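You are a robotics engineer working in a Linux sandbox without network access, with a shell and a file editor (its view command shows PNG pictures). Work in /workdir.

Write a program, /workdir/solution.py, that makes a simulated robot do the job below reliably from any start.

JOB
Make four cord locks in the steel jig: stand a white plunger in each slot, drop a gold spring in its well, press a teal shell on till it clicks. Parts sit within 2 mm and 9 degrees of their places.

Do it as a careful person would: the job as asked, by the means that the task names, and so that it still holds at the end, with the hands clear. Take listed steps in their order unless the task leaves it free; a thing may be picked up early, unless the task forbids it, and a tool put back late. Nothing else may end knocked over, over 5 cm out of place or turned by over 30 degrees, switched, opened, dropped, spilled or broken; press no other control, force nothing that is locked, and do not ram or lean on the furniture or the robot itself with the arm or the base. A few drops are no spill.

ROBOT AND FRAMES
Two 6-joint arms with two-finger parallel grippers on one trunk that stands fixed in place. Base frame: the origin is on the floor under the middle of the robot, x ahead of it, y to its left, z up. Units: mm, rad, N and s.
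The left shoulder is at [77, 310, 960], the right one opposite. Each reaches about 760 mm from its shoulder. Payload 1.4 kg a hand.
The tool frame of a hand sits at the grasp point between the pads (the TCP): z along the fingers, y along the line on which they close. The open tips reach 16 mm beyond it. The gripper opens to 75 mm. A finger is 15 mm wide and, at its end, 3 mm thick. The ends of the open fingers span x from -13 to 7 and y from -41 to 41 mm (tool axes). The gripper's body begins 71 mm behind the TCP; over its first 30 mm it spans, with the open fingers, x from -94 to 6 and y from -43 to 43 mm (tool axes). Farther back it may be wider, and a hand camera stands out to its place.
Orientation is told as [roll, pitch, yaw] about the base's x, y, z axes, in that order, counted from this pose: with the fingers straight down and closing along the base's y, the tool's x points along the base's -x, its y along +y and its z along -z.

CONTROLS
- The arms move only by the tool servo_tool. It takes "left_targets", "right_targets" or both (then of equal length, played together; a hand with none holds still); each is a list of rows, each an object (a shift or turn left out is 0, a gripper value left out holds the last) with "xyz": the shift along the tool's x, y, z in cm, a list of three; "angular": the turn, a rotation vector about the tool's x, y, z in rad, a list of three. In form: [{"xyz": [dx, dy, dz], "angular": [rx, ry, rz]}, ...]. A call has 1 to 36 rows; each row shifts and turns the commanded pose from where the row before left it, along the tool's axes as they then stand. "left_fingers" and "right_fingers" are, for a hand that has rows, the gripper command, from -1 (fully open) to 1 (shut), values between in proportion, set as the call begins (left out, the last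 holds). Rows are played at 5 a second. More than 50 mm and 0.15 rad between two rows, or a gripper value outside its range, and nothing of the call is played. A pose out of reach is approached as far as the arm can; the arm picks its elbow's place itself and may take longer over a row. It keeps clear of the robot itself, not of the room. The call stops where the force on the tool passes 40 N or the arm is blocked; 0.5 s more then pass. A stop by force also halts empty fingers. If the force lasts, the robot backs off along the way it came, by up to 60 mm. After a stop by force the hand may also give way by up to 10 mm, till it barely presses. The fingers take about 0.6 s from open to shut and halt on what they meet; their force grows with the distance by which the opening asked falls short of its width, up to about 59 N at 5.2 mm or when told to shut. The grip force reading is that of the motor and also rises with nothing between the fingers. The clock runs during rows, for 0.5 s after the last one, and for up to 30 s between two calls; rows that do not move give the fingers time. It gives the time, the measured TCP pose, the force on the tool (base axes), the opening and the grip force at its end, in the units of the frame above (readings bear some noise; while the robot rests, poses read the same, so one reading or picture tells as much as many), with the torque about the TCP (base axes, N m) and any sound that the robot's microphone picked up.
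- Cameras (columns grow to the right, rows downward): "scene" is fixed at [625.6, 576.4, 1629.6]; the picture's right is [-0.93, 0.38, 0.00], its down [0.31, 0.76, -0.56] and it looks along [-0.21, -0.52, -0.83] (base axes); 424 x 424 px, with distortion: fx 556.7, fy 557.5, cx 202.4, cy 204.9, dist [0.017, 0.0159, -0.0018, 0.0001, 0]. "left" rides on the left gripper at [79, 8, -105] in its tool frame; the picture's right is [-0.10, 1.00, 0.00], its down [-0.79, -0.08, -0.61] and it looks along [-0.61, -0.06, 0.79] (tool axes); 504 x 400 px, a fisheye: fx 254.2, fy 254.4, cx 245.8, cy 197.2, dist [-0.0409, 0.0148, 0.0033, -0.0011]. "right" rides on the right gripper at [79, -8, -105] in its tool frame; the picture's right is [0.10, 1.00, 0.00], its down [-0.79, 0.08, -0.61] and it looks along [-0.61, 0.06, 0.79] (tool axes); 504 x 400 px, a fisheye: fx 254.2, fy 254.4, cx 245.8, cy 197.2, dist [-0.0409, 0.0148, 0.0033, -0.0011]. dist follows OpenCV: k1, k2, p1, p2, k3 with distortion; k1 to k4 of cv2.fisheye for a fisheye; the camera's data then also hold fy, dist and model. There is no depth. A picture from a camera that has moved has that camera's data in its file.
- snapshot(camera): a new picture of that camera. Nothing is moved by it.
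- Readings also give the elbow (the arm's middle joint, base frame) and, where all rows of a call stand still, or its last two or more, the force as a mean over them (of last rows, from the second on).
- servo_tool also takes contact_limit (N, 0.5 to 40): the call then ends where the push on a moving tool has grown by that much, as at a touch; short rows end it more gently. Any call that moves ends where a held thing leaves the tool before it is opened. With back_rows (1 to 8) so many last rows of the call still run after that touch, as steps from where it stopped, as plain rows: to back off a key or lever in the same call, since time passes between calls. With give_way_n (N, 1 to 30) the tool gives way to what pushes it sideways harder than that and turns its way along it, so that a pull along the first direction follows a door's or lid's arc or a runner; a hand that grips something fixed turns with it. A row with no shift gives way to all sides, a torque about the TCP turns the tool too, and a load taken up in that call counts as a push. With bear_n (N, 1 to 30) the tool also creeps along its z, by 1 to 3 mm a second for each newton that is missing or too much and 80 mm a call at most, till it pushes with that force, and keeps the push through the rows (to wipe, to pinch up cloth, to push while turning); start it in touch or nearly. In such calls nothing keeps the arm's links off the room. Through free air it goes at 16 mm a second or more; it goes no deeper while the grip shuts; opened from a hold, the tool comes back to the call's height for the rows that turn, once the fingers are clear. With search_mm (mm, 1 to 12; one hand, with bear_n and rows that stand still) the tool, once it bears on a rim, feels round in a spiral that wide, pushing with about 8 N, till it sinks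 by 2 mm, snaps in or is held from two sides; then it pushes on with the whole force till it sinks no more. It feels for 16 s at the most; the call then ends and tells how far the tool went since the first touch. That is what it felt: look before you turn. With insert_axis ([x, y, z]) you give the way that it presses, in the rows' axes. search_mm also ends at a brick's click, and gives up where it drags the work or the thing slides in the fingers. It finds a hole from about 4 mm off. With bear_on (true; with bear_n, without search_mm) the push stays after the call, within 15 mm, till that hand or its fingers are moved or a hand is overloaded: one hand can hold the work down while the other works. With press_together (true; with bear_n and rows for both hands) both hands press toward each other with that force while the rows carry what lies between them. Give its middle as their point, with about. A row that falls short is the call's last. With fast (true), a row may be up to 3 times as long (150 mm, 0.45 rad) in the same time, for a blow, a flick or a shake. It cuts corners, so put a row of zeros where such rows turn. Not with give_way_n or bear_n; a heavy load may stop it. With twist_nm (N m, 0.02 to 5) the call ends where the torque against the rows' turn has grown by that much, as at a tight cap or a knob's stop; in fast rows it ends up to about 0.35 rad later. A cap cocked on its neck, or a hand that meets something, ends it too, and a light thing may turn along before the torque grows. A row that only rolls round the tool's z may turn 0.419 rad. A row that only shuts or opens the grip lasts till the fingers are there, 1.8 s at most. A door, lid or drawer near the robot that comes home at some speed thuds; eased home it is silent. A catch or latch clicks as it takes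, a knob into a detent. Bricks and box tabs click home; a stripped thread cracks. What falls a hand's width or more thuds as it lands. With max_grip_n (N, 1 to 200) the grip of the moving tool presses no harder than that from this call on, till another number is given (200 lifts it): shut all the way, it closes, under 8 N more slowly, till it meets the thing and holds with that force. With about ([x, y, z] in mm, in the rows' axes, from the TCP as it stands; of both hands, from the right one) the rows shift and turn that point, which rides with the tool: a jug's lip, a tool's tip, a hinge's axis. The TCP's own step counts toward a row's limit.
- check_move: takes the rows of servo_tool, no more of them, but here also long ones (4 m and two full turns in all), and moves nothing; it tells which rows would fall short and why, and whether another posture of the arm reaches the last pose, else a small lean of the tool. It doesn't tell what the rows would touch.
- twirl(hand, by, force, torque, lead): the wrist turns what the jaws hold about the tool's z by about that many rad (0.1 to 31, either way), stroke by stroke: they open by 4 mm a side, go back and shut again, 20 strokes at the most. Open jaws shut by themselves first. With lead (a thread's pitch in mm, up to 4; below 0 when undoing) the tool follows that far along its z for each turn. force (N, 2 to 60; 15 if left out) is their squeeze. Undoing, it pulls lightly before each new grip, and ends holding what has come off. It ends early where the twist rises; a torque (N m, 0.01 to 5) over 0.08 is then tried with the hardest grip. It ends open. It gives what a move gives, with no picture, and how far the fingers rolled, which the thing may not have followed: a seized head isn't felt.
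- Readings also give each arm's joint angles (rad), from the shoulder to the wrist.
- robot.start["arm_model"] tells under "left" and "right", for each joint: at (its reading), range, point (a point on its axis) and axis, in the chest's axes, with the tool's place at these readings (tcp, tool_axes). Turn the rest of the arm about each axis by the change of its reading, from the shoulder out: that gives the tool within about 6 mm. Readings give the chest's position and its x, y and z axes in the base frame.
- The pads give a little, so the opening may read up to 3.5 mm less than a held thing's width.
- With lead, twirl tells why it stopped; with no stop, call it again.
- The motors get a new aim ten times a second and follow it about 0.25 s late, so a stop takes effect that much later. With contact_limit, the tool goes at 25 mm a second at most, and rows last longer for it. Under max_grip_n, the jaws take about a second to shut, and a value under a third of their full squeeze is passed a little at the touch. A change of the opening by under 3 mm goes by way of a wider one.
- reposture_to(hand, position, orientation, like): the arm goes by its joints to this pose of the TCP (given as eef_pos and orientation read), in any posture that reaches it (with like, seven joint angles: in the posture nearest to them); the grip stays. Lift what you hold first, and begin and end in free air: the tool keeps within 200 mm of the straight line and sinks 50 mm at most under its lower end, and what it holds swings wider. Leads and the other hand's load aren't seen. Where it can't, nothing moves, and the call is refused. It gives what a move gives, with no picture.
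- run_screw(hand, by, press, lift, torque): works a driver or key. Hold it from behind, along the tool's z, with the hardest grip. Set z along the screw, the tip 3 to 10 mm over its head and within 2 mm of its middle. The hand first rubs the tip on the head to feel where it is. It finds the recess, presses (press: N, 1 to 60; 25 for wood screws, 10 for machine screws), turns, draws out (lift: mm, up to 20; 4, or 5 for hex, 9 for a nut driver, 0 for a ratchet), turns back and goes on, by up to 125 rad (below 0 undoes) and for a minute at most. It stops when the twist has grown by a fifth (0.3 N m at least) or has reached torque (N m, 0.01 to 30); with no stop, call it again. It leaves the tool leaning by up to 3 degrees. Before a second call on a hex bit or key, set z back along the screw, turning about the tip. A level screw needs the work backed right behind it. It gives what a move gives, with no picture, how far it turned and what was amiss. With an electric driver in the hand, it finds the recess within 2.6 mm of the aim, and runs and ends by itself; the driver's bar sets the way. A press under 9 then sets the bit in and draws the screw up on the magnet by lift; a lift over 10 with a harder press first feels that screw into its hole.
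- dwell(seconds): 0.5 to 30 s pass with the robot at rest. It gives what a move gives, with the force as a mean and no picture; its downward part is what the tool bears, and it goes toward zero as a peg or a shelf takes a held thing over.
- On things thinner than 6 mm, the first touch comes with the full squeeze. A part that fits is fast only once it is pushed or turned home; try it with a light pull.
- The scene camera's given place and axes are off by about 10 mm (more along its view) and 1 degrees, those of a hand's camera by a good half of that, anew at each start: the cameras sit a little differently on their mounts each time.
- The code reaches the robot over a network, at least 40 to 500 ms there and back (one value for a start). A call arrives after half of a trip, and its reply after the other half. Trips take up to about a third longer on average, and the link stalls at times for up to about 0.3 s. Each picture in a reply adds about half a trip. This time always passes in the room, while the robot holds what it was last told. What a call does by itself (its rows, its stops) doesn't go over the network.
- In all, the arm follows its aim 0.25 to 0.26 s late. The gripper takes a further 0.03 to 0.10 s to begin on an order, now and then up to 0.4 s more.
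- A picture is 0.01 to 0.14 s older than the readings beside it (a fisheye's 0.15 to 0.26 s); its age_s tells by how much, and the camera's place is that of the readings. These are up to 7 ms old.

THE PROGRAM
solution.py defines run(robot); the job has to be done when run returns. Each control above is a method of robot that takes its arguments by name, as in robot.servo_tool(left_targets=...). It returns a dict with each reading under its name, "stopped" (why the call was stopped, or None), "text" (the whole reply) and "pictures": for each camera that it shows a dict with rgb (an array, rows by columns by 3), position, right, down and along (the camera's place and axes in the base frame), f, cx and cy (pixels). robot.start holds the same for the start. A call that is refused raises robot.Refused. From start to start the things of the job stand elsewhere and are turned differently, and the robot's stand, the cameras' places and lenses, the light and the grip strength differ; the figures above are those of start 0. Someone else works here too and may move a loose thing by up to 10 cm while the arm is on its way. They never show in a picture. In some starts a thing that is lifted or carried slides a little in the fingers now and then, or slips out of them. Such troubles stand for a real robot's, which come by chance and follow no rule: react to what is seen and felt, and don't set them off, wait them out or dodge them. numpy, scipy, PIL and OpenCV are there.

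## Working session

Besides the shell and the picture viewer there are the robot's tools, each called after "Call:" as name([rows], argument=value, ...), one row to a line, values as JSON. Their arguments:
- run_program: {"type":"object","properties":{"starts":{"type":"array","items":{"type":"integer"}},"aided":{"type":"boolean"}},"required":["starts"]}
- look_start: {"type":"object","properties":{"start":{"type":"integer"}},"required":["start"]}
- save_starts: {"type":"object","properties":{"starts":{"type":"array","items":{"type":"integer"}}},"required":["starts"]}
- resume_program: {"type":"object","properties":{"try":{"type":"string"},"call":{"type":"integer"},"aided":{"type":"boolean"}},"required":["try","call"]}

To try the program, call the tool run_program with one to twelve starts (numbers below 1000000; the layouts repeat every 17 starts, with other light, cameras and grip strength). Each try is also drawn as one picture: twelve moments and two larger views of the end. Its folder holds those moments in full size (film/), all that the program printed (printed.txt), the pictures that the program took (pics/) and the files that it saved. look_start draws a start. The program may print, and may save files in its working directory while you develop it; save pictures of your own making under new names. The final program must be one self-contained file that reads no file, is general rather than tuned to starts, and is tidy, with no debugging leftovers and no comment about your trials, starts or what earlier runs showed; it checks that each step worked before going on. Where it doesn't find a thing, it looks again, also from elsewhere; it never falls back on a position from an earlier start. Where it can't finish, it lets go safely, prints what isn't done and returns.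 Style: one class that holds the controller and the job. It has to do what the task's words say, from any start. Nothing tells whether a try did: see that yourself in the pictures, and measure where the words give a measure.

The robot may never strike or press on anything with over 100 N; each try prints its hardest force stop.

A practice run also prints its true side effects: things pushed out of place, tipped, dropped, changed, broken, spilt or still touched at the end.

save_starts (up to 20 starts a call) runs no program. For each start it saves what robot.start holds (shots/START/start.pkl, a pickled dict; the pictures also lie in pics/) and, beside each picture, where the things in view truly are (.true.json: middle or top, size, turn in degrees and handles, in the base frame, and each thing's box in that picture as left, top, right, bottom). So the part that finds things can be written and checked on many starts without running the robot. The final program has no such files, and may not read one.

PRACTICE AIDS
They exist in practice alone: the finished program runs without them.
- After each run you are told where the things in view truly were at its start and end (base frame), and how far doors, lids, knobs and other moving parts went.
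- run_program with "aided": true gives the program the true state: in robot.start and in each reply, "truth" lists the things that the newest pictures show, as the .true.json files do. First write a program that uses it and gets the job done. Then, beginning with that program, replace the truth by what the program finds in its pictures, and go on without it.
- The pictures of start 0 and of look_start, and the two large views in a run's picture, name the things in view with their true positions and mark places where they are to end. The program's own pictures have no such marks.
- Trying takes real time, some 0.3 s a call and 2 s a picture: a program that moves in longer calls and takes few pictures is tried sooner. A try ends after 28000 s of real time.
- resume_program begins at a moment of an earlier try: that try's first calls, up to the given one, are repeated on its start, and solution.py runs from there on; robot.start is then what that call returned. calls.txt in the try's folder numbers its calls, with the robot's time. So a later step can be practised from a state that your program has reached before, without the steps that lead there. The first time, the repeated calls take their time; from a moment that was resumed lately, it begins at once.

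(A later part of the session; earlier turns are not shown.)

```bash
cd /workdir; cat src/a_head.py src/b_core.py
```

```text
"""Assemble four cord locks in the steel jig, guided by the hand cameras.

Lengths are in mm and angles in rad. A pose is a pair (position, 3x3 axes). "Read" poses are what
the motors report; "true" poses are the filter's estimate of where the hand really is.
"""
from functools import cache
from itertools import permutations, product
from types import SimpleNamespace

import cv2
import numpy as np
from scipy import ndimage
from scipy.spatial.transform import Rotation

HANDS = ("left", "right")
SIDE = {"left": 1.0, "right": -1.0}
JOINTS = [0, 1, 3, 4, 5, 6]
UP = np.array([0.0, 0.0, 1.0])
BOX = np.array([[-0.5, -0.5, 0.0], [0.5, 0.5, 1.0]])  # corners of a unit box that stands on the origin
FINGERS_DOWN = np.diag([-1.0, 1.0, -1.0])
MAX_OPENING = 75.0
TIP = 16.0  # how far the fingertips reach beyond the TCP
GRIP = np.array([1.0, 0.0, 13.0])  # the point between the fingertips by which a part is held
TRAVEL = 128.0  # height of the TCP over the table between fixtures
TILTS = (0.17, 0.26, 0.35, 0.44, 0.53, 0.61, 0.68)  # tilting the fingers outward lengthens the reach
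ELBOW = SimpleNamespace(least=0.55, travel=0.8, good=1.05)  # a nearly straight arm is unsteady
TABLE_GUESS = 740.0  # only the starting value of the filter

# Length, width, height, and the places of the slots or pockets.
POCKETS = [(x, y) for x in (-30.0, 30.0) for y in (-24.0, 24.0)]
FIXTURES = {
    "jig": (188.0, 44.0, 20.6, [(x, 0.0) for x in (-69.0, -23.0, 23.0, 69.0)]),
    "plunger": (110.0, 84.0, 18.0, POCKETS),
    "spring": (140.0, 30.0, 18.0, [(x, 0.0) for x in (-54.0, -18.0, 18.0, 54.0)]),
    "shell": (110.0, 84.0, 18.0, POCKETS),
}

# Length, width and height of a part, and the depth of its pocket.
PARTS = {"plunger": (26.0, 6.0, 19.0, 6.0), "spring": (4.0, 4.0, 16.0, 6.0), "shell": (35.0, 11.0, 24.0, 7.0)}
SEATED = {"plunger": -5.5, "spring": 2.4, "shell": 0.2}  # height of a fitted part's foot over the jig's top
ENTRY = {"plunger": 0.0, "spring": 13.5, "shell": 18.4}  # the same height where it begins to go on
GRIP_HEIGHT = {"plunger": 14.0, "spring": 13.5, "shell": 18.0}  # where a part is held, over its foot
PECKS = ((0, 0), (0, 0), (0, 0.9), (0, -0.9), (1.5, 0), (-1.5, 0), (0, 1.8), (0, -1.8))  # aims along and across a slot

# How square a part's outline is, the radius of its rim, and its dark openings: for each the way that
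# it faces, its middle, and two steps from there to the lighter material around it.
SHAPES = {
    "plunger": (4.5, 0.7, [((0, y, 0), (x, 3 * y, 3.4), (4.6, 0, 0), (0, 0, 4.6)) for x in (-7.3, 7.3) for y in (-1, 1)]
                + [((0, 0, 1), (0, 0, 9.0), (4.5, 0, 0), (7, 0, 0))]),
    "spring": (2.0, 1.7, []),
    "shell": (2.6, 4.0, [((0, y, 0), (x, 5 * y, 0), (5.2, 0, 0), (0, 0, 5.2)) for x in (-7.3, 7.3) for y in (-1, 1)]
              + [((0, 0, -1), (x, 0, -11), (0, 4.8, 0), (4, 4.8, 0)) for x in (-6, 0, 6)]),
}
EDGE_TRUST = {"plunger": 0.9, "spring": 0.15, "shell": 0.4}  # how much a loose part's outline counts beside its colour

FLIPS = np.outer([0, np.pi], np.eye(6)[5])  # a trial pose as it is, and with head and foot exchanged
CHART = 900  # the charts of the table reach this far ahead and to either side
CLUTTER = 80.0  # the greatest height that is allowed for other things on the table

# Places (x, y, z) and headings from which the left hand looks over the table; the right one mirrors them.
LOOKOUTS = ((300, 280, 900, 0.2), (400, 200, 880, 0.0), (330, 60, 880, -0.5), (260, 60, 900, 0.3))
MORE_LOOKOUTS = ((470, 200, 900, -0.5), (480, 290, 900, 0.0), (470, 80, 900, 0.3), (400, 340, 900, -0.8),
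                 (350, 180, 900, 0.8), (280, 180, 900, -0.8), (420, 0, 900, -0.9), (450, 160, 950, 0.0))
SLOT = (28.5, 8.5)  # mouth of a slot in the jig
SIGHT = 480.0  # farthest distance at which a fixture is measured

# A fixture's top edges, foot edges and slot edges: their weights, and by how many pixels blur and
# glare may shift them outward, all alike and side by side.
EDGE_WEIGHT = (1.0, 0.1, 0.5)
EDGE_BIAS = ((0.4, 0.15), (0.5, 0.5), (0.5, 0.4))

# Filter state: for each arm its camera mount, joint offsets, sag and a local remainder;
# then x, y and yaw of each fixture, and the table's height.
ARM_SPREAD = np.r_[[2.0] * 3, [0.008] * 3, [0.03] * 6, [0.01] * 4, [0.8] * 3, [0.004] * 3]
ARM_STATE = {"left": np.arange(0, 22), "right": np.arange(22, 44)}
FIXTURE_STATE = {name: np.arange(44 + 3 * i, 47 + 3 * i) for i, name in enumerate(FIXTURES)}
TABLE_STATE = 56


def turn(vector):
    """Rotation matrix of a rotation vector."""
    return cv2.Rodrigues(np.asarray(vector, float))[0]


def turn_of(matrix):
    """Rotation vector of a rotation matrix."""
    return Rotation.from_matrix(matrix).as_rotvec()


def tool_axes(heading, tilt=0.0):
    """Fingers down, the camera looking toward heading, the tips swung that way by tilt."""
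    return turn(heading * UP) @ turn([0.0, -tilt, 0.0]) @ FINGERS_DOWN


def grip_pose(point, heading, tilt):
    """The tool's pose that has its gripping point here."""
    axes = tool_axes(heading, tilt)
    return point - axes @ GRIP, axes


def raised(pose, height):
    return pose[0] + height * UP, pose[1]


def unit(vectors):
    return vectors / (np.linalg.norm(vectors, axis=-1, keepdims=True) + 1e-12)


def compose(frame, pose):
    """A pose that is told in a frame, in that frame's own surroundings."""
    return frame[0] + frame[1] @ pose[0], frame[1] @ pose[1]


def relative(pose, frame):
    """A pose told in another pose's frame."""
    return frame[1].T @ (pose[0] - frame[0]), frame[1].T @ pose[1]


def distance(pose, other):
    """How far apart two poses are, with a turn counted at a lever of 200 mm."""
    return np.linalg.norm(pose[0] - other[0]) + 200 * np.linalg.norm(turn_of(pose[1] @ other[1].T))


def outline(length, width, step=4.0):
    """Points on a level rectangle about the origin, with their tangents and outward normals."""
    points, tangents, normals = [], [], []
    for axis, half, offset in ((0, length / 2, width / 2), (1, width / 2, length / 2)):
        for sign in (-1.0, 1.0):
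            tangent, normal = np.eye(3)[axis], sign * np.eye(3)[1 - axis]
            for along in np.linspace(2 - half, half - 2, max(2, int(2 * half / step))):
                points.append(along * tangent + offset * normal)
                tangents.append(tangent)
                normals.append(normal)
    return np.array(points), np.array(tangents), np.array(normals)


@cache
def part_shape(name, count=20):
    """A part as a flat ring with tangents, widened by a ball and by a thickness, and the points of its openings."""
    (length, width, height, _), (squareness, rounding, openings) = PARTS[name], SHAPES[name]
    angles = np.linspace(0, 2 * np.pi, 2000)
    curve = np.c_[np.cos(angles), 0 * angles, np.sin(angles)]
    curve = np.sign(curve) * np.abs(curve) ** (2 / squareness) * (np.array([length, width, height]) / 2 - rounding)
    way = np.cumsum(np.linalg.norm(np.diff(curve, axis=0), axis=1))
    index = np.searchsorted(way, (np.arange(count) + 0.5) * way[-1] / count)
    marks = [(facing, middle, *np.add(middle, steps), *np.subtract(middle, steps)) for facing, middle, *steps in openings]
    return (curve[index], unit(curve[index + 1] - curve[index]), rounding, np.array([0, width / 2 - rounding, 0]),
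            np.reshape(marks, (-1, 6, 3)))


def finger_thickness(z):
    """Thickness of a finger's front face at the tool's z."""
    return np.interp(z, [-55.0, -13.0, TIP], [24.4, 6.5, 1.3])


def finger_back(z):
    """The tool's x of a finger's sloping back at the tool's z; its front is at 7."""
    return np.interp(z, [-71.0, -55.0, -13.0, TIP], [-94.0, -70.0, -22.0, -6.0])


@cache
def gripper_shape(opening):
    """Points on the fingers, the gripper's body and its camera; those far from the tips keep a margin."""
    fingers = [(x, sign * (opening / 2 + y), z - (z - TIP) * 0.03) for z in np.r_[TIP:-14:-3, -20:-72:-10]
               for x in np.linspace(finger_back(z), 7, 7) for y in (0, finger_thickness(z) + 0.7) for sign in (-1, 1)]
    body = product(np.linspace(-96, 8, 8), np.linspace(-46, 46, 7), (-71, -85, -105))
    camera = product((30, 50, 66, 79, 92), (-24, -12, 0, 12, 24), (-92, -105, -118))
    return np.array([*fingers, *body, *(point for point in camera if point[0] > 60 or point[2] < -100)], float)


def sample(image, pixels):
    """Bilinear samples of an image at an array of (column, row) pairs."""
    flat = np.asarray(pixels, np.float32).reshape(-1, pixels.shape[-2], 2)
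    values = cv2.remap(image, flat[..., 0], flat[..., 1], cv2.INTER_LINEAR, borderMode=cv2.BORDER_REPLICATE)
    return values.reshape(pixels.shape[:-1] + image.shape[2:])


def edge_field(image, blur):
    """Doubled direction of the colour edges as two channels; weak edges count less."""
    smooth = cv2.GaussianBlur(image, (0, 0), blur)
    gx, gy = (cv2.Sobel(smooth, cv2.CV_32F, dx, 1 - dx) / 8 for dx in (1, 0))
    xx, yy, xy = (gx * gx).sum(-1), (gy * gy).sum(-1), (gx * gy).sum(-1)
    return np.stack([xx - yy, 2 * xy], -1) / (xx + yy + 30.0)[..., None]


def part_colour(name, colours, plate):
    """Which of these colours may be the named part's, seen against a plate of that colour."""
    red, green, blue = np.moveaxis(colours * (plate.mean() + 20) / (plate + 20), -1, 0)
    if name == "shell":
        return (green > 1.3 * red + 10) & (blue > red + 8) & (green > 0.8 * blue)
    if name == "spring":
        return (green > 1.25 * blue + 8) & (red > 0.9 * green) & (green > 0.68 * red)
    return (np.minimum(red, blue) > plate.mean() + 20) & (blue > 0.7 * red)


class Setback(Exception):
    """A step that did not work out."""


class Slip(Setback):
    """The held part has left the fingers."""


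class CordLockJob:
    def __init__(self, robot):
        self.robot = robot
        self.reading = robot.start
        self.arms = {hand: self.build_arm(hand) for hand in HANDS}
        self.state = np.zeros(TABLE_STATE + 1)
        self.state[TABLE_STATE] = TABLE_GUESS
        self.spread = np.diag(np.r_[ARM_SPREAD, ARM_SPREAD, np.ones(12), 6.0] ** 2)
        self.found, self.overviews = set(), []
        self.clutter = self.relief = None
        self.stages = [0] * 4
        self.stock = {name: [0, 1, 2, 3] for name in PARTS}

    # ---------------------------------------------------------------- kinematics

    def build_arm(self, hand):
        start = self.robot.start
        model, chest = start["arm_model"][hand], np.array(start["chest position"])
        arm = SimpleNamespace(
            at=np.array(model["at"])[JOINTS], limits=np.array(model["range"])[JOINTS],
            points=np.array(model["point"])[JOINTS] + chest, axes=unit(np.array(model["axis"])[JOINTS]),
            tool=(np.array(model["tcp"]) + chest, Rotation.from_matrix(np.array(model["tool_axes"]).T).as_matrix()))
        (tcp, axes), joint_axes, arm.upright = self.chain(arm, np.array([0, 0, 1, 1, 1, 0]) * np.pi / 2)
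        arm.limits[2, 0] = ELBOW.least
        arm.signs = np.sign([joint_axes[0, 2], joint_axes[4, 0], joint_axes[5, 2]])
        arm.wrist = axes.T @ (np.r_[arm.upright[5, :2], arm.upright[4, 2]] - tcp)
        arm.held = arm.last_view = None
        arm.command = position, axes = self.read_pose(hand)
        picture = start["pictures"][hand]
        camera_axes = Rotation.from_matrix(np.array([picture[key] for key in ("right", "down", "along")]).T)
        arm.mount = axes.T @ (picture["position"] - position), axes.T @ camera_axes.as_matrix()
        return arm

    @staticmethod
    def chain(arm, angles):
        """The tool's pose at these joint angles, with each joint's axis and a point on it."""
        axes, shift, joint_axes, points = np.eye(3), np.zeros(3), [], []
        for axis, point, change in zip(arm.axes, arm.points, angles - arm.at):
            joint_axes.append(axes @ axis)
            points.append(axes @ point + shift)
            step = turn(axis * change)
            shift, axes = shift + axes @ (point - step @ point), axes @ step
        return (axes @ arm.tool[0] + shift, axes @ arm.tool[1]), np.array(joint_axes), np.array(points)

    def solve(self, hand, pose):
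        """Joint angles for a pose, and the margin (rad) to the nearest limit; below 0 if out of reach."""
        arm = self.arms[hand]
        base, shoulder, elbow, wrist, knuckle = arm.upright[:5]
        centre = pose[0] + pose[1] @ arm.wrist - base
        azimuth = np.arctan2(centre[1], centre[0])
        pitch, roll, spin = Rotation.from_matrix(turn(-azimuth * UP) @ pose[1] @ FINGERS_DOWN).as_euler("YXZ")
        drop, forearm = wrist[2] - knuckle[2], wrist - elbow
        out = np.hypot(*centre[:2]) - (shoulder[0] - base[0]) + drop * np.sin(pitch)
        up = centre[2] + base[2] - shoulder[2] + drop * np.cos(pitch)
        upper, lower = elbow[2] - shoulder[2], np.linalg.norm(forearm)
        cosine = (out ** 2 + up ** 2 - upper ** 2 - lower ** 2) / (2 * upper * lower)
        bend = np.arccos(np.clip(cosine, -1, 1))
        lean = np.arctan2(out, up) - np.arctan2(lower * np.sin(bend), upper + lower * np.cos(bend))
        fold = bend + np.arctan2(forearm[2], forearm[0])
        angles = np.array([azimuth * arm.signs[0], lean, fold, np.pi + pitch - lean - fold,
                           np.pi / 2 + roll * arm.signs[1], spin * arm.signs[2]])
        return angles, np.min(np.r_[angles - arm.limits[:, 0], arm.limits[:, 1] - angles]) - 0.03 - max(0.0, cosine - 1)

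    def read_pose(self, hand):
        axes = Rotation.from_euler("xyz", self.reading[hand + "_orientation"]).as_matrix() @ FINGERS_DOWN
        return np.array(self.reading[hand + "_eef_pos"], float), axes

    def posture(self, hand, read):
        """Joint angles of a read pose, and the weight's leverage on the four joints that sag."""
        angles = self.solve(hand, read)[0]
        (tcp, axes), joint_axes, points = self.chain(self.arms[hand], angles)
        weights = ((points[2], 1.5, 2), (points[3], 1.0, 3), (tcp + axes @ [-44.0, 0.0, -120.0], 1.0, 6))
        levers = [sum(mass * (centre - points[j]) for centre, mass, link in weights if link > j) for j in range(1, 5)]
        return angles, (np.cross(levers, -UP) * joint_axes[1:5]).sum(1) / 100

    def tool_at(self, hand, posture, state):
        """True pose of the tool in a posture, for one value of the filter's state."""
        errors = state[ARM_STATE[hand]]
        angles = posture[0] + errors[6:12] + np.r_[0, errors[12:16] * posture[1], 0]
        position, axes = compose(self.chain(self.arms[hand], angles)[0], (errors[:3], turn(errors[3:6])))
        return position + errors[16:19], turn(errors[19:22]) @ axes

    def camera_at(self, hand, posture, state):
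        return compose(self.tool_at(hand, posture, state), self.arms[hand].mount)

    def true_pose(self, hand, read=None):
        return self.tool_at(hand, self.posture(hand, read or self.read_pose(hand)), self.state)

    def read_for(self, hand, true):
        """What the motors will read when the tool truly has this pose."""
        read = true
        for _ in range(4):
            position, axes = self.true_pose(hand, read)
            model_position, model_axes = self.chain(self.arms[hand], self.solve(hand, read)[0])[0]
            read = model_position + true[0] - position, true[1] @ axes.T @ model_axes
        return read

    # ---------------------------------------------------------------- fixtures

    def fixture_pose(self, name, state=None):
        """Middle of a fixture's top face, and its axes."""
        state = self.state if state is None else state
        x, y, yaw = state[FIXTURE_STATE[name]]
        return np.array([x, y, state[TABLE_STATE] + FIXTURES[name][2]]), turn(yaw * UP)

    def seat(self, name, index, height=0.0):
        """The point this high over the mouth of a slot or pocket."""
        centre, axes = self.fixture_pose(name)
        return centre + axes @ np.r_[FIXTURES[name][3][index], height]

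    def loosen(self, name, shift, angle):
        """Allow for a fixture having been nudged."""
        index = FIXTURE_STATE[name]
        self.spread[index, index] += np.array([shift, shift, angle]) ** 2
```

```bash
cd /workdir; cat src/c_vision.py src/d_filter.py src/e_search.py
```

```text
    # ---------------------------------------------------------------- pictures

    def make_view(self, hand, picture):
        read = self.read_pose(hand)
        view = SimpleNamespace(
            hand=hand, image=np.asarray(picture["rgb"], np.float32), read=read, posture=self.posture(hand, read),
            opening=self.reading[hand + "_opening"], focal=np.array([picture["f"], picture["fy"]]),
            centre=np.array([picture["cx"], picture["cy"]]), dist=np.array(picture["dist"]), seen={})
        self.mask_gripper(view)
        return view

    @staticmethod
    def project(view, camera, points):
        """Fisheye pixels of points, for a camera pose in the same frame."""
        local = (points - camera[0]) @ camera[1]
        radius = np.hypot(local[..., 0], local[..., 1]) + 1e-9
        angle = np.arctan2(radius, local[..., 2])
        angle = angle * np.polyval(np.r_[view.dist[::-1], 1.0], angle ** 2)
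        return local[..., :2] * (angle / radius)[..., None] * view.focal + view.centre

    @staticmethod
    def rays(view, camera, pixels):
        plane = (np.asarray(pixels, float) - view.centre) / view.focal
        radius = np.linalg.norm(plane, axis=-1, keepdims=True) + 1e-9
        angle = radius
        for _ in range(6):
            angle = radius / np.polyval(np.r_[view.dist[::-1], 1.0], angle ** 2)
        return np.concatenate([plane / radius * np.sin(angle), np.cos(angle)], -1) @ camera[1].T

    def fill_hull(self, mask, view, camera, points, value=0, margin=0):
        hull = cv2.convexHull(np.round(self.project(view, camera, np.array(points)) * 8).astype(np.int32))
        cv2.fillConvexPoly(mask, hull, value, shift=3)
        if margin:
            cv2.polylines(mask, [hull], True, value, 2 * margin + 1, shift=3)

    def mask_gripper(self, view):
        """Mark the pixels that show the room, not the gripper or the lens's rim."""
        view.free = np.zeros(view.image.shape[:2], np.uint8)
        cv2.circle(view.free, tuple(int(c) for c in view.centre), 262, 1, -1)
        view.free[[0, 1, -2, -1]] = view.free[:, [0, 1, -2, -1]] = 0
        camera = self.arms[view.hand].mount
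        for sign in (-1, 1):
            for levels in ((TIP, -13.0), (-13.0, -55.0)):
                corners = [(x, sign * (view.opening / 2 + y), z) for z in levels for x in (7.0, finger_back(z))
                           for y in (0.0, finger_thickness(z))]
                self.fill_hull(view.free, view, camera, corners, margin=3)
        wide = max(50.0, view.opening / 2 + 26)
        body = [(x, y, z) for x in (8.0, -90.0) for y in np.linspace(-wide, wide, 7) for z in (-54.0, -150.0)]
        self.fill_hull(view.free, view, camera, body, margin=3)
        if held := self.arms[view.hand].held:
            corners = np.mgrid[-0.5:1, -0.5:1, 0:2].reshape(3, -1).T * PARTS[held.name][:3]
            self.fill_hull(view.free, view, camera, held.pose[0] + corners @ held.pose[1].T, margin=3)

    @staticmethod
    def is_free(mask, pixels):
        columns, rows = np.moveaxis(np.round(pixels).astype(int), -1, 0)
        return mask[np.clip(rows, 0, mask.shape[0] - 1), np.clip(columns, 0, mask.shape[1] - 1)] > 0

    def find_edges(self, view, camera, edges, reach):
        """For each edge point, the strongest colour step within reach pixels across the edge."""
        points, tangents, normals = edges
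        pixels = self.project(view, camera, points)
        along = unit(self.project(view, camera, points + 0.1 * tangents) - pixels)
        across = along[:, ::-1] * [1, -1]
        across *= np.sign(((self.project(view, camera, points + 0.1 * normals) - pixels) * across).sum(1))[:, None]
        offsets = np.arange(-reach - 2, reach + 2.01, 0.25)
        line = pixels[:, None] + offsets[:, None] * across[:, None]
        profile = np.mean([sample(view.image, line + a * along[:, None]) for a in (-1.5, -0.5, 0.5, 1.5)], 0)
        slope = 4 * np.linalg.norm(ndimage.gaussian_filter1d(profile, 2.4, axis=1, order=1, mode="nearest"), axis=2)
        peaks = (slope >= np.roll(slope, 1, 1)) & (slope > np.roll(slope, -1, 1)) & (np.abs(offsets) <= reach)
        best = np.argmax(peaks * np.sqrt(slope) * np.exp(-0.5 * (offsets / reach) ** 2), 1)
        rows, index = np.arange(len(best)), np.clip(best, 1, len(offsets) - 2)
        before, peak, after = (slope[rows, index + k] for k in (-1, 0, 1))
        offset = offsets[index] + 0.125 * (before - after) / np.minimum(before - 2 * peak + after, -1e-6)
        return pixels + np.where(best > 0, offset, 0)[:, None] * across, across, np.where(best > 0, peak, 0.0)

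    def calibrate_fingers(self, views):
        """Place a hand's camera relative to its fingertips, from pictures at different openings."""
        arm = self.arms[views[0].hand]
        levels = np.r_[np.arange(12.0, -11, -2), np.arange(-17.0, -48, -4)]
        models = []
        for view in views:
            points, tangents, normals = [], [], []
            for sign in (-1, 1):
                for z in levels:
                    points.append((7.0, sign * (view.opening / 2 + finger_thickness(z)), z))
                    tangents.append((0.0, sign * (finger_thickness(z + 1) - finger_thickness(z)), 1.0))
                    normals.append((0.0, sign, 0.0))
                points += [(5.5, sign * (view.opening / 2 + 0.9), TIP)] * 3
                tangents += [(0.0, 1.0, 0.0)] * 3
                normals += [(1.0, 0.0, 1.0)] * 3
            models.append([np.array(part, float) for part in (points, tangents, normals)])

        def mount(change):
            return turn(change[3:]) @ (arm.mount[0] + change[:3]), turn(change[3:]) @ arm.mount[1]

        steps = np.arange(-15.0, 15.1, 1.0)
        shifts = np.stack(np.meshgrid(steps, steps, steps[::2]), -1).reshape(-1, 3) @ arm.mount[1].T
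        score = -np.linalg.norm(shifts, axis=1) * 0.002
        for view, (points, tangents, _) in zip(views, models):
            along = self.project(view, arm.mount, points + tangents) - self.project(view, arm.mount, points)
            angle = 2 * np.arctan2(along[:, 0], -along[:, 1])
            field = sample(edge_field(view.image, 1.0), self.project(view, arm.mount, points - shifts[:, None]))
            score = score + (field[..., 0] * np.cos(angle) + field[..., 1] * np.sin(angle)).mean(1) / len(views)
        change, prior = np.r_[shifts[np.argmax(score)], 0, 0, 0], np.diag(1 / np.repeat([8.0, 0.008], 3) ** 2)
        for reach in (4, 3, 2, 2):
            marks = [self.find_edges(view, mount(change), model, reach) for view, model in zip(views, models)]
            strength = np.concatenate([np.minimum(mark[2] / 15, 1) ** 2 for mark in marks])

            def misses(value):
                return np.concatenate([((self.project(view, mount(value), model[0]) - mark[0]) * mark[1]).sum(1)
                                       for view, model, mark in zip(views, models, marks)])

            for _ in range(3):
                miss = misses(change)
                slopes = np.stack([(misses(change + h) - miss) / h.sum() for h in np.diag([.01] * 3 + [1e-4] * 3)], 1)
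                weighted = slopes.T * strength / (1 + (miss / (reach / 4)) ** 2) ** 2 / 0.5 ** 2
                change = change - np.linalg.solve(weighted @ slopes + prior, weighted @ miss + prior @ change)
        if np.mean((np.abs(misses(change)) < 0.8) & (strength > 0.1)) < 0.55:
            return False
        arm.mount = mount(change)
        for view in views:
            self.mask_gripper(view)
        return True

    # ---------------------------------------------------------------- filter

    def drift(self, view):
        """Forget the part of the arm's error that holds only near the last look."""
        arm, index = self.arms[view.hand], ARM_STATE[view.hand][16:]
        way = distance(view.read, arm.last_view.read) if arm.last_view else np.inf
        keep = 0.9 * np.exp(-way / 80)
        load = max(1.0, abs(self.push(view.hand)) / 4)
        self.state[index] *= keep
        self.spread[index] *= keep
        self.spread[:, index] *= keep
        self.spread[index, index] += (load ** 2 - keep ** 2) * ARM_SPREAD[16:] ** 2
        view.followed = arm.last_view.matched or arm.last_view.followed if way < 110 else set()
        arm.last_view = view

    def camera_on(self, view, name, state):
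        """The camera's pose in a fixture's frame."""
        return relative(self.camera_at(view.hand, view.posture, state), self.fixture_pose(name, state))

    def standing(self, name):
        """The parts that stand in a fixture: their kinds, and their lower and upper corners in its frame."""
        if name == "jig":
            items = [(kind, slot, SEATED[kind]) for slot in range(4) for kind in list(PARTS)[:self.stages[slot]]]
        else:
            items = [(name, pocket, -PARTS[name][3]) for pocket in self.stock[name]]
        return [(kind, np.r_[FIXTURES[name][3][index], foot] + BOX * np.add(PARTS[kind][:3], [3, 3, 0]))
                for kind, index, foot in items]

    def visible_edges(self, view, name, camera):
        """The points on a fixture's edges that the camera can see; the outer ones stand against the table."""
        length, width, height, seats = FIXTURES[name]
        points, tangents, normals = outline(length, width)
        face = view.focal[0] * height * ((camera[0] - points) * normals).sum(1) / ((camera[0] - points) ** 2).sum(1)
        thin = (face > 0.3) & (face < 5) & (name != "jig")
        top, foot = ~thin, thin | (face >= 5)
        parts = [(points[top], tangents[top], normals[top]), (points[foot] - height * UP, tangents[foot], normals[foot])]
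        if name == "jig":
            points, tangents, normals = outline(*SLOT, step=2.0)
            for rim in (points + np.r_[seat, 0] for seat in seats):
                near = (unit(camera[0] - rim) * normals).sum(1) > 0.3
                parts.append((rim[near], tangents[near], normals[near]))
        edges = [np.concatenate([part[k] for part in parts]) for k in range(3)]
        kind = np.concatenate([np.full(len(part[0]), min(k, 2)) for k, part in enumerate(parts)])
        outer = kind == 1
        outer[:top.sum()] = face[top] < 5
        sides = np.c_[edges[2][:, :2] > 0, edges[2][:, :2] < 0]
        biases = np.hstack([np.c_[kind == k, sides * (kind == k)[:, None]] * np.repeat(EDGE_BIAS[k], [1, 4]) for k in range(3)])
        sight = camera[0] - edges[0]
        away = np.linalg.norm(sight, axis=1)
        shown = self.is_free(view.free, self.project(view, camera, edges[0])) & (away < SIGHT)
        for _, corners in self.standing(name):
            enter, leave = np.sort((corners[:, None] - edges[0]) / (sight + 1e-9), 0)
            shown &= np.maximum(enter.max(1), 0) > leave.min(1)
        return SimpleNamespace(model=[part[shown] for part in edges], kind=kind[shown], outer=outer[shown],
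                               nearness=np.minimum(1, 200 / away[shown]) ** 2, biases=biases[shown])

    def fit(self, view, name, guess=None):
        """How well a fixture's edges match a picture, and the filter's state and spread that follow from them."""
        index = np.r_[ARM_STATE[view.hand], FIXTURE_STATE[name], TABLE_STATE]
        state = self.state.copy()
        if guess is not None:
            state[index[-4:]] = guess

        def twist(value):
            position, axes = relative(self.camera_on(view, name, value), base)
            return np.r_[position, turn_of(axes)]

        def misses(value):
            camera = base[0] + base[1] @ value[:3], base[1] @ turn(value[3:6])
            return ((self.project(view, camera, edges.model[0]) - marks) * across).sum(1) + biases @ value[6:]

        for reach in (7, 5, 3, 2, 3):
            base = self.camera_on(view, name, state)
            edges = self.visible_edges(view, name, base)
            weight, biases = np.array(EDGE_WEIGHT)[edges.kind] * edges.nearness, edges.biases
            if len(weight) < (16 if name in view.followed else 30):
                return 0.0, None
            marks, across, strength = self.find_edges(view, base, edges.model, reach)
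            value = np.zeros(6 + biases.shape[1])
            one, lift = np.eye(len(value)), np.zeros((len(value), len(state)))
            lift[:6, index] = np.stack([twist(state + 1e-4 * h) for h in np.eye(len(state))[index]], 1) / 1e-4
            expected, spread = lift @ (self.state - state), lift @ self.spread @ lift.T
            spread[6:, 6:] = one[6:, 6:]
            for scale in (reach / 2, reach / 4, reach / 6):
                miss = misses(value)
                slopes = np.c_[np.stack([misses(value + h) - miss for h in 1e-4 * one[:6]], 1) / 1e-4, biases]
                weighted = slopes.T * weight * np.minimum(strength / 8, 1) ** 2 / (1 + (miss / scale) ** 2) ** 2 / 0.6 ** 2
                information = weighted @ slopes
                pull = np.linalg.solve(one + information @ spread, weighted @ (slopes @ (value - expected) - miss))
                value = expected + spread @ pull
            state = self.state + self.spread @ lift.T @ pull
        hits = (np.abs(misses(value)) < np.where(edges.kind == 1, 2.6, 1.5)) & (strength > np.where(edges.outer, 5.0, 2.5))
        ends, count = edges.model[2][:, 0] != 0, edges.nearness * np.where(edges.outer, 1.0, np.where(hits, 0.7, 0.2))
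        credit = 2.0 * (name in view.followed)
        match = min(((count * hits)[side].sum() + credit) / (count[side].sum() + credit + 0.3) for side in (ends, ~ends))
        surprise = np.sqrt(pull @ spread @ pull)
        view.seen.setdefault(name, []).append((match, surprise))
        gain = self.spread @ lift.T
        after = self.spread - gain @ np.linalg.solve(one + information @ spread, information) @ gain.T
        return match - 0.1 * max(0.0, surprise - 4), (state, (after + after.T) / 2)

    def accept(self, fit, needed):
        if fit[0] >= needed:
            self.state, self.spread = fit[1]
        return fit[0] >= needed

    # ---------------------------------------------------------------- finding the fixtures

    def search(self, view, name, anywhere):
        """Likely values of a fixture's x, y, yaw and the table's height, the best first."""
        length, width, height, seats = FIXTURES[name]
        eye = (camera := self.camera_at(view.hand, view.posture, self.state))[0]
        level, known = self.state[TABLE_STATE] + height, self.state[FIXTURE_STATE[name]]
        middle, span, cell = (eye[:2], SIGHT, 2.0) if anywhere else (known[:2], 150.0, 1.0)
        steps = np.arange(-span, span + 1, cell)
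        ground = np.stack(np.broadcast_arrays(middle[0] + steps, middle[1] + steps[:, None], level), -1)
        pixels = self.project(view, camera, ground)
        shown = self.is_free(view.free, pixels) & (np.linalg.norm(ground - eye, axis=-1) < SIGHT)
        flat = sample(view.image, pixels)
        field = edge_field(flat, 0.8) * shown[..., None]
        busy = cv2.blur(np.linalg.norm(field, axis=-1), (int(10 / cell),) * 2)
        plain = (np.ptp(flat, axis=-1) < 0.4 * flat.max(-1) + 8) & shown
        sides, ends = outline(length, width, step=length / 12), outline(length, width, step=width / 8)
        points, normals = (np.vstack([sides[k][sides[2][:, 0] == 0], ends[k][ends[2][:, 0] != 0]]) for k in (0, 2))
        marks = np.vstack([points[:, :2], seats, 0.5 * np.add(seats[:-1], seats[1:])]) @ [1, 1j]
        facing, count = (normals[:, :2] @ [1, 1j]) ** 2, len(points)

        def scores(trials, blur):
            layers = np.dstack([cv2.GaussianBlur(field, (0, 0), blur / cell) * (1 + blur / 3), busy, shown])
            spin = np.exp(1j * trials[:, 2:3])
            spots = (trials[:, :1] + 1j * trials[:, 1:2] + marks * spin * trials[:, 3:] + span * (1 + 1j)) / cell
            values = sample(layers.astype(np.float32), np.stack([spots.real, spots.imag], -1))
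            edge = ((values[:, :count, 0] - 1j * values[:, :count, 1]) * facing * spin ** 2).real
            texture = values[:, count:count + 4, 2].mean(1) - values[:, count + 4:, 2].mean(1)
            return np.minimum(edge, 0.8).sum(1) / (values[:, :count, 3].sum(1) + 0.2 * count) + 0.4 * texture

        random, guesses = np.random.default_rng(0), []
        if anywhere:
            inside = (cv2.blur(np.float32(plain), (13, 13)) > 0.6) & (cv2.blur(busy, (25, 25)) > 0.1)
            centres = (ground[..., :2] - middle)[::2, ::2][inside[::2, ::2]]
            batches = [np.c_[centres, np.tile([yaw, 1.0], (len(centres), 1))] for yaw in np.arange(0, np.pi, 0.07)]
        else:
            batches = [random.normal([0, 0, known[2], 1], [10, 10, 0.05, 0.025], (4000, 4))]
        if not len(batches[0]):
            return []
        trials, score = np.vstack(batches), np.concatenate([scores(batch, 3.0) for batch in batches])
        for _ in range(4 if anywhere else 1):
            best = trials[np.argmax(score)]
            score[np.linalg.norm(trials[:, :2] - best[:2], axis=1) < 25] = -1
            for blur in (2.5, 1.8, 1.2, 0.8):
                nearby = random.normal(best, blur * np.array([1, 1, 0.012, 0.012]), (600, 4))
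                value = scores(nearby, blur)
                best = nearby[np.argsort(value)[-5:]].mean(0)
            centre = eye + (np.r_[middle + best[:2], level] - eye) / best[3]
            guesses.append((value.max(), np.r_[centre[:2], best[2], centre[2] - height]))
        return [guess for value, guess in sorted(guesses, key=lambda item: -item[0]) if value > (0.6 if anywhere else 0.4)]

    def stocked(self, view, name, index, state):
        """Whether a holder's pocket shows its part; None where the pocket is not in view."""
        length, width, height, depth = PARTS[name]
        seat, camera = np.r_[FIXTURES[name][3][index], 0.0], self.camera_on(view, name, state)
        body = np.mgrid[-0.35:0.36:0.1, -0.3:0.31:0.3, 0.5:1.01:0.25].reshape(3, -1).T * [length, width, height - depth]
        pixels = self.project(view, camera, seat + body)
        if not self.is_free(view.free, pixels).all():
            return None
        plate = sample(view.image, self.project(view, camera, seat + outline(length + 12, width + 16)[0]))
        return np.mean(part_colour(name, sample(view.image, pixels), np.median(plate, 0))) > 0.15

    def discover(self, view, name):
        """Look for a fixture all over a picture."""
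        index = FIXTURE_STATE[name]
        for guess in self.search(view, name, anywhere=True):
            before = self.state.copy(), self.spread.copy()
            state = self.state.copy()
            state[np.r_[index, TABLE_STATE]] = guess
            if name != "jig":
                stock = [self.stocked(view, name, pocket, state) for pocket in self.stock[name]]
                if stock.count(True) < 0.6 * len(stock):
                    continue
            self.spread[index] = self.spread[:, index] = 0
            self.state[index] = guess[:3]
            if name in self.found:
                self.state[index[2]] += np.pi * np.round((before[0][index[2]] - guess[2]) / np.pi)
            self.loosen(name, 40.0, 0.3)
            if self.accept(self.fit(view, name, np.r_[self.state[index], guess[3]]), 0.7):
                self.found.add(name)
                return True
            self.state, self.spread = before
        return False

    def track(self, view, name, first):
        """Measure a known fixture where it is expected; the first in a picture is also sought close by."""
        fits = [self.fit(view, name)]
        if first and fits[0][0] < 0.85:
            fits += [self.fit(view, name, guess) for guess in self.search(view, name, anywhere=False)]
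        return self.accept(max(fits, key=lambda fit: fit[0]), 0.6 if first else 0.8)

    def measure(self, view, target=None):
        """Measure the known fixtures in a picture, the target first, and seek the others."""
        self.drift(view)
        shown = {name: self.visible_edges(view, name, self.camera_on(view, name, self.state)).nearness.sum()
                 for name in self.found}
        view.matched = set()
        for name in sorted(shown, key=lambda name: (name != target, -shown[name])):
            if shown[name] > (4 if name == target else 16) and self.track(view, name, not view.matched):
                view.matched.add(name)
        view.matched |= {name for name in FIXTURES if name not in self.found and self.discover(view, name)}
        view.state = self.state.copy()
        return view

    def snap(self, hand):
        return self.make_view(hand, self.robot.snapshot(camera=hand)["pictures"][hand])

    def look(self, hand, target=None):
        return self.measure(self.snap(hand), target)
```

```bash
cd /workdir; cat src/e_z_loose.py src/f_motion.py src/g_plan.py
```

```text
    # ---------------------------------------------------------------- the table

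    def cast(self, eye, rays):
        """How far rays go until they meet the table or a fixture, and whether it is a fixture."""
        depth = table = (self.state[TABLE_STATE] - eye[..., 2]) / np.minimum(rays[..., 2], -0.01)
        for name, size in FIXTURES.items():
            centre, axes = self.fixture_pose(name)
            low, high = ((corner - (eye - centre) @ axes) / (rays @ axes + 1e-9) for corner in (BOX - UP) * size[:3])
            enter, leave = np.minimum(low, high).max(-1), np.maximum(low, high).min(-1)
            depth = np.where((enter > 0) & (enter < np.minimum(leave, depth)), enter, depth)
        return depth, depth < table

    def level(self, points):
        """Height of the table or the fixture under these points."""
        return 2000 - self.cast(points * [1, 1, 0] + 2000 * UP, -UP)[0]

    def gaps(self, points):
        """How far points lie beside each fixture."""
        poses = [self.fixture_pose(name) for name in FIXTURES]
        return np.array([np.linalg.norm(np.maximum(np.abs((points - centre) @ axes)[..., :2] - np.divide(size[:2], 2), 0), axis=-1)
                         for (centre, axes), size in zip(poses, FIXTURES.values())])

    def nearest_fixture(self, point):
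        return list(FIXTURES)[np.argmin(self.gaps(point))]

    def balance(self, view, camera):
        """A picture's depths, where it shows a fixture, its colours with the fixtures grey, and the table's colour."""
        rays = self.rays(view, camera, np.moveaxis(np.indices(view.free.shape)[::-1], 0, -1))
        depth, fixture = self.cast(camera[0], rays)
        image, near = cv2.GaussianBlur(view.image, (0, 0), 0.7), (view.free > 0) & (rays[..., 2] < -0.3)
        if (fixture & near).sum() > 300:
            grey = np.median(image[fixture & near], 0) + 1
            image = np.float32(image * grey.mean() / grey)
        around = near & ~fixture & (cv2.dilate(np.uint8(fixture), np.ones((41, 41))) > 0)
        return depth, fixture, image, np.median(image[around if around.sum() > 1000 else near], 0)

    def chart_clutter(self):
        """Map how high other things may stand: up to where the pictures show bare table behind them."""
        ground = np.moveaxis(np.mgrid[2:CHART:5, 2 - CHART:CHART:5, 0:1][..., 0], 0, -1) + self.state[TABLE_STATE] * UP
        points = ground + np.arange(0, CLUTTER, 10.0)[:, None, None, None] * UP
        bare, count = 0.0, 0.02
        for view in self.overviews:
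            camera = self.camera_at(view.hand, view.posture, self.state)
            depth, fixture, image, table = self.balance(view, camera)
            tint, usual = (colour - colour.mean(-1, keepdims=True) for colour in (image, table))
            wood = (unit(tint) @ unit(usual) > 0.94) & (tint @ usual / (image.mean(-1) + 20) > 0.4 * usual @ usual / (table.mean() + 20))
            shown = view.free * ~ndimage.binary_dilation(fixture, iterations=3) * np.minimum(1, 250 / depth) ** 3
            values = sample(np.float32(np.dstack([wood * shown, shown])), self.project(view, camera, points))
            bare, count = bare + values[..., 0], count + values[..., 1]
        heights = 10 * np.cumprod(bare / count < 0.4, 0).sum(0) * (self.gaps(ground).min(0) > 9)
        self.clutter = np.kron(ndimage.grey_opening(heights, 2), np.ones((5, 5), np.float32)).astype(np.float32)

    def chart(self):
        """Map the heights of the clutter, the fixtures and the parts in them, one cell a millimetre."""
        table = self.state[TABLE_STATE]
        self.relief = np.float32(table + cv2.dilate(self.clutter, np.ones((7, 7))))
        boxes = [(name, (BOX - UP) * size[:3]) for name, size in FIXTURES.items()]
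        for name, corners in boxes + [(name, corners) for name in FIXTURES for _, corners in self.standing(name)]:
            centre, axes = self.fixture_pose(name)
            cells = (centre + np.array(list(product(*corners.T))) @ axes.T)[:, 1::-1] + [CHART, 0]
            cv2.fillConvexPoly(self.relief, cv2.convexHull(np.int32(np.round(8 * cells))), centre[2] + corners[1, 2], shift=3)

    @staticmethod
    def charted(chart, points):
        cells = np.clip(np.round(points[..., :2] + [0, CHART]).astype(int), 0, np.subtract(chart.shape, 1))
        return chart[cells[..., 0], cells[..., 1]]

    def is_clear(self, pose, opening):
        """Whether the gripper stays over all that is charted."""
        points = pose[0] + gripper_shape(opening) @ pose[1].T
        return (points[:, 2] - self.charted(self.relief, points)).min() > -0.5

    # ---------------------------------------------------------------- finding loose parts

    def evidence(self, view, name, anchor):
        """Layers of a picture: how like the part a pixel is, whether it counts, its depth, tone and edge direction."""
        camera = compose(self.fixture_pose(anchor), self.camera_on(view, anchor, view.state))
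        depth, _, image, table = self.balance(view, camera)
        tones, (red, green, blue) = np.log(image + 20), np.moveaxis(image, -1, 0)

        def usual(layer, size):
            low, span = layer.min(), np.ptp(layer) + 1e-6
            return low + cv2.medianBlur(np.uint8((layer - low) / span * 255 + 0.5), size) * span / 255

        if name == "shell":
            like = (np.minimum(green, 1.2 * blue) - red) / (green + 25) / 0.2 - 0.4
        elif name == "spring":
            yellow = image @ unit(np.cross([1, 1, 1], table)) / (green + 60) * (red > 0.9 * green)
            like = (yellow - np.maximum(usual(yellow, 21), -0.005)) / 0.04 - 0.15
        else:
            white = tones.min(-1)
            like = np.minimum((white - usual(white, 61)) / 0.25 - 0.2, (0.6 - np.ptp(tones, axis=-1)) / 0.2)
        counts = view.free.copy()
        for fixture in ("jig", name):
            for kind, corners in self.standing(fixture):
                if kind == name:
                    self.fill_hull(counts, view, relative(camera, self.fixture_pose(fixture)), list(product(*corners.T)))
        layers = np.dstack([np.clip(like, 0, 1), counts, depth, tones.mean(-1), edge_field(view.image, 0.8)])
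        return SimpleNamespace(view=view, camera=camera, layers=np.float32(layers))

    def read_layers(self, sight, layers, points):
        """The layers at points in the room, with no count for points that a fixture hides, and their pixels."""
        pixels = self.project(sight.view, sight.camera, points)
        values = sample(layers, pixels)
        values[..., 1] *= np.clip((values[..., 2] - np.linalg.norm(points - sight.camera[0], axis=-1) + 4) / 3, 0, 1)
        return values, pixels @ [1, 1j]

    def resemblance(self, sights, name, trials):
        """How well the pictures show a part for each trial: its middle, then yaw, lean and spin."""
        ring, tangents, rounding, flat, marks = part_shape(name)
        axes, scores, weights = Rotation.from_euler("ZXY", trials[:, 3:]).as_matrix(), 0.0, 0.0
        for sight in sights:
            eye = unit(np.einsum("ni,nij->nj", sight.camera[0] - trials[:, :3], axes))
            normals = np.cross(eye[:, None] * np.copysign(1, eye[:, None, 1:2]), tangents)
            lengths, normals = np.linalg.norm(normals, axis=-1) + 0.1, unit(normals)
            rim = ring + flat * np.tanh(6 * normals) + rounding * normals
            local = np.hstack([0.5 * rim, rim - 1.2 * normals, rim, rim + 1.6 * normals,
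                               np.tile(marks[:, 1:].reshape(-1, 3), (len(trials), 1, 1))])
            values, pixels = self.read_layers(sight, sight.layers, trials[:, None, :3] + local @ axes.transpose(0, 2, 1))
            core, inner, edge, outer, spots = np.split(values, len(ring) * np.arange(1, 5), 1)
            across = np.exp(2j * np.angle(np.subtract(*np.split(pixels, len(ring) * np.arange(1, 5), 1)[1::2])))
            straight = edge[..., 4] * across.real + edge[..., 5] * across.imag
            weight = lengths / lengths.sum(1, keepdims=True) * np.minimum(inner[..., 1], edge[..., 1])
            score = 0.4 * core[..., 0] + 0.6 * inner[..., 0] - 0.7 * outer[..., 0] * outer[..., 1] + EDGE_TRUST[name] * straight
            spots = spots.reshape(len(trials), len(marks), 5, 6)
            darker = np.tanh((np.sort(spots[:, :, 1:, 3])[..., 2] - spots[:, :, 0, 3]) / 0.35)
            facing = np.clip((eye @ marks[:, 0].T - 0.2) / 0.4, 0, 1) * spots[:, :, 0, 1]
            scores = scores + (weight * score).sum(1) + 0.25 * (facing * (darker - 0.4)).sum(1)
            weights = weights + 0.3 + 0.7 * weight.sum(1)
        return scores / weights

    def refine(self, sights, name, trials, free, rounds=7, keep=8):
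        """Improve the best of these trials by ever smaller random steps; its score, and the trial."""
        random = np.random.default_rng(0)
        for size in 0.72 ** np.arange(rounds + 1):
            scores = self.resemblance(sights, name, trials) - 0.12 * np.sin(2 * trials[:, 4]) ** 2
            best = trials[np.argsort(-scores)[:keep]]
            steps = random.normal(0, size * np.array(free), (30 * keep, 6)) * (random.random((30 * keep, 6)) < 0.7)
            trials = np.vstack([best, np.resize(best, steps.shape) + steps])
        return scores.max(), best[0]

    def candidates(self, sights, name, middle, radius):
        """Points about a place, clear of the clutter, where the pictures agree on something like the part."""
        steps = np.arange(-radius, radius + 1, 2.0)
        ground = np.stack(np.broadcast_arrays(middle[0] + steps, middle[1] + steps[:, None], 0.0), -1)
        points = ground + (self.level(ground) + np.array([2.0, 6.0, 11.0, 16.0])[:, None, None])[..., None] * UP
        total, count = 0.0, 0.5
        for sight in sights:
            like, counts, depth = np.moveaxis(sight.layers[..., :3], -1, 0)
            if name == "plunger":
                like = (like + np.linalg.norm(sight.layers[..., 4:], axis=-1)) / 2
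            blob = cv2.GaussianBlur(like * counts, (0, 0), PARTS[name][0] / 6 + 1)
            values = self.read_layers(sight, np.dstack([blob, counts, depth]), points)[0]
            total, count = total + np.sqrt(values[..., 0]) * values[..., 1], count + values[..., 1]
        score, points, found = (total / count * (self.charted(self.clutter, ground) == 0)).ravel(), points.reshape(-1, 3), []
        while len(found) < 14 and score.max() > 0.2:
            found.append(points[np.argmax(score)])
            score[np.linalg.norm((points - found[-1])[:, :2], axis=1) < 4 + PARTS[name][0] / 3] = 0
        return found

    def locate(self, sights, name, seeds):
        """The score and the trial of the likeliest loose part about these points."""
        random, fits = np.random.default_rng(0), []
        for seed in seeds:
            trials = np.c_[random.normal(seed, 1 + PARTS[name][0] / 12, (1500, 3)), random.uniform(-np.pi, np.pi, (1500, 3))]
            standing, cocked, lying = np.split(trials, 3)
            standing[:, 4:], cocked[:, 4], lying[:, 4] = 0.0, 0.0, np.pi / 2
            lying[:, 2] = self.level(lying[:, :3]) + PARTS[name][1] / 2
            fits += [self.refine(sights, name, some, [2, 2, 2, 0.2, 0.05, 0.25], 2, 5) for some in (standing, cocked, lying)]
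        fits = [fit for fit in fits if not self.charted(self.clutter, fit[1])]
        fits = [self.refine(sights, name, trial + flip[None], [1.5, 1.5, 1.5, 0.15, 0.15, 0.25])
                for _, trial in sorted(fits, key=lambda fit: -fit[0])[:4] for flip in FLIPS]
        return max(fits, key=lambda fit: fit[0], default=(0.0, None))

    # ---------------------------------------------------------------- motion

    def play(self, hand, poses, opening=None, rest=1, **options):
        """Lead a hand through read poses, then let it rest."""
        arm, rows = self.arms[hand], []
        for before, after in zip([arm.command] + poses, poses):
            shift, axes = relative(after, before)
            rows.append({"xyz": (shift / 10).tolist(), "angular": turn_of(axes).tolist()})
        options[hand + "_targets"] = rows + [{"xyz": [0.0, 0.0, 0.0]}] * rest
        if opening is not None:
            options[hand + "_fingers"] = float(np.clip(1 - 2 * opening / MAX_OPENING, -1, 1))
        self.reading = self.robot.servo_tool(**options)
        arm.command = poses[-1] if poses else arm.command
        if self.reading["stopped"] or distance(arm.command, self.read_pose(hand)) > 35:
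            arm.command = self.read_pose(hand)
        if arm.held and opening is None and self.reading[hand + "_opening"] < 1.0:
            raise Slip(f"the {arm.held.name} slipped out of the {hand} hand")
        if self.reading["stopped"] and poses:
            raise Setback(f"the {hand} arm was stopped: {self.reading['stopped']}")

    def route(self, hand, goal, step=40.0):
        """Read poses from the last command to a goal: straight if near, else by the joints; a long way ends slowly."""
        arm, start = self.arms[hand], self.arms[hand].command
        first, last = self.solve(hand, start)[0], self.solve(hand, goal)[0]
        swing, shift = turn_of(start[1].T @ goal[1]), goal[0] - start[0]
        parts = np.linspace(0, 1, 2 + int(distance(start, goal) / min(step / 6, 2.5)))
        poses = [(start[0] + shift * part, start[1] @ turn(swing * part)) for part in parts]
        if np.abs(last - first).max() > 0.3 and (np.linalg.norm(shift[:2]) > 30 or np.linalg.norm(swing) > 0.3):
            for k in range(1, len(parts) - 1):
                position, axes = self.chain(arm, first + (last - first) * parts[k])[0]
                poses[k] = np.r_[position[:2], poses[k][0][2]], axes
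        bends = np.abs(np.diff([self.solve(hand, pose)[0] for pose in poses], axis=0)).max(1)
        effort = np.cumsum([max(np.linalg.norm(a[0] - b[0]) / step, np.linalg.norm(turn_of(a[1].T @ b[1])) / 0.11, bend / 0.13)
                            for a, b, bend in zip(poses, poses[1:], bends)])
        marks = np.linspace(0, effort[-1], int(effort[-1]) + 2)[1:]
        if distance(start, goal) > 25 and step > 10:
            marks = np.r_[marks[:-1], effort[-1] - np.array([0.4, 0.12, 0.0]) * marks[0]]
        return [poses[1 + min(np.searchsorted(effort, mark), len(effort) - 1)] for mark in marks]

    def go(self, hand, true, step=40.0, rest=2, **options):
        """Move to a true pose."""
        goal = self.read_for(hand, true)
        if self.solve(hand, goal)[1] < -0.03:
            raise Setback(f"a pose is out of the {hand} arm's reach")
        poses = self.route(hand, goal, step)
        while len(poses) > 32:
            self.play(hand, poses[:24], rest=0)
            poses = poses[24:]
        self.play(hand, poses, rest=rest, **options)

    def shift(self, hand, vector, step=5.0, **options):
        """Shift a hand's command along a straight line."""
        position, axes = self.arms[hand].command
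        count = int(np.linalg.norm(vector) / step) + 1
        self.play(hand, [(position + vector * k / count, axes) for k in range(1, count + 1)], **options)

    def steer(self, hand, true, gain=1.0, step=5.0):
        """Shift the command by what the tool lacks of a true pose."""
        arm, goal = self.arms[hand], self.read_for(hand, true)
        position = arm.command[0] + gain * (goal[0] - self.read_pose(hand)[0])
        self.play(hand, self.route(hand, (position, goal[1]), step), rest=0)

    def miss(self, hand, true):
        """How far the tool is from a true pose; its height counts little."""
        return np.linalg.norm((true[0] - self.true_pose(hand)[0]) * [1, 1, 0.3])

    def align(self, hand, name, target, tolerance):
        """Bring the tool to a pose that moves with a fixture, against the joints' friction."""
        for _ in range(3):
            for _ in range(6):
                if self.miss(hand, target()) > tolerance:
                    self.steer(hand, target(), gain=0.7)
            view = self.watch(hand, name)
            if self.miss(hand, target()) < tolerance + 0.25:
                break
        return view

    def watch(self, hand, name):
        """Look at a fixture from close by."""
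        for _ in range(2):
            view = self.look(hand, name)
            if name in view.matched:
                return view
        raise Setback(f"the {name} fixture is not where it was")

    def overhead(self, hand, true):
        """The pose at travelling height over a true pose, drawn in as far as the reach requires."""
        position = np.r_[true[0][:2], self.state[TABLE_STATE] + TRAVEL]
        inward = unit((self.arms[hand].upright[0] - position) * [1, 1, 0])
        for _ in range(30):
            if self.solve(hand, self.read_for(hand, (position, true[1])))[0][2] > ELBOW.travel:
                break
            position = position + 3 * inward
        return position, true[1]

    def rise(self, hand):
        """Leave a fixture upward."""
        if self.true_pose(hand)[0][2] < self.state[TABLE_STATE] + TRAVEL - 15:
            self.shift(hand, 25 * UP, step=13.0, rest=0)
            self.go(hand, self.overhead(hand, self.true_pose(hand)), rest=0)

    def park(self, hand):
        home = np.array([260.0, 460.0 * SIDE[hand], 980.0]), tool_axes(0.0)
        if distance(home, self.true_pose(hand)) > 80:
            self.rise(hand)
            self.go(hand, home, rest=0)

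    def make_room(self, hand):
        for other in HANDS:
            if other != hand:
                self.park(other)

    # ---------------------------------------------------------------- planning

    def yaw(self, name):
        return self.state[FIXTURE_STATE[name]][2]

    def stance(self, name, grip, fixture, point):
        """The cost and the heading, told from a fixture's yaw, of the best way to hold a part at a point."""
        if name == "spring":
            turns = np.arange(8) * np.pi / 4
        else:
            turns = np.array([0.0, np.pi]) + grip.endwise * np.pi / 2
        costs = []
        for angle in turns:
            pose = grip_pose(point, self.yaw(fixture) + angle, grip.tilt)
            if self.solve(grip.hand, pose)[1] < -0.45:
                costs.append(np.inf)
                continue
            read = self.read_for(grip.hand, pose)
            angles, margin = self.solve(grip.hand, read)
            margin = min(margin, self.solve(grip.hand, raised(read, 25.0))[1])
            strain = 2 * max(0.0, 0.1 - margin) + 2 * max(0.0, ELBOW.good - angles[2]) ** 2 + 0.02 * abs(angles[5])
            costs.append(strain if margin > 0 else np.inf)
        return min(costs), turns[np.argmin(costs)]

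    def grips(self, name):
        """The ways to hold a part, each with its cost: across its thickness or by its ends, and tilted."""
        return [SimpleNamespace(hand=hand, endwise=endwise, tilt=tilt, cost=2 * (tilt - TILTS[0]) ** 2 + 0.3 * endwise)
                for hand in HANDS for endwise in (False, True)[:1 if name == "spring" else 2] for tilt in TILTS]

    def plan(self, name, slots):
        """The grip, pocket and slot of the next transfer, so that the remaining ones stay feasible."""
        pockets, height = self.stock[name], GRIP_HEIGHT[name]
        grips = self.grips(name)
        take = np.array([[self.stance(name, grip, name, self.seat(name, pocket, height - PARTS[name][3]))[0]
                          for grip in grips] for pocket in pockets])
        put = np.array([[self.stance(name, grip, "jig", self.seat("jig", slot, height + SEATED[name] + 8))[0]
                         for grip in grips] for slot in slots])
        costs = np.minimum(take[:, None] + put + [grip.cost for grip in grips], 9.0)
        best, count = costs.min(2), min(len(pockets), len(slots))
        pairs = min((list(zip(some, others)) for some in permutations(range(len(pockets)), count)
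                     for others in permutations(range(len(slots)), count)),
                    key=lambda pairs: sum(best[pair] ** 2 for pair in pairs))
        pairs = [pair for pair in pairs if best[pair] < 9]
        if not pairs:
            raise Setback(f"no {name} can be brought to the jig")
        pocket, slot = max(pairs, key=lambda pair: best[pair])
        return grips[np.argmin(costs[pocket, slot])], pockets[pocket], slots[slot]
```

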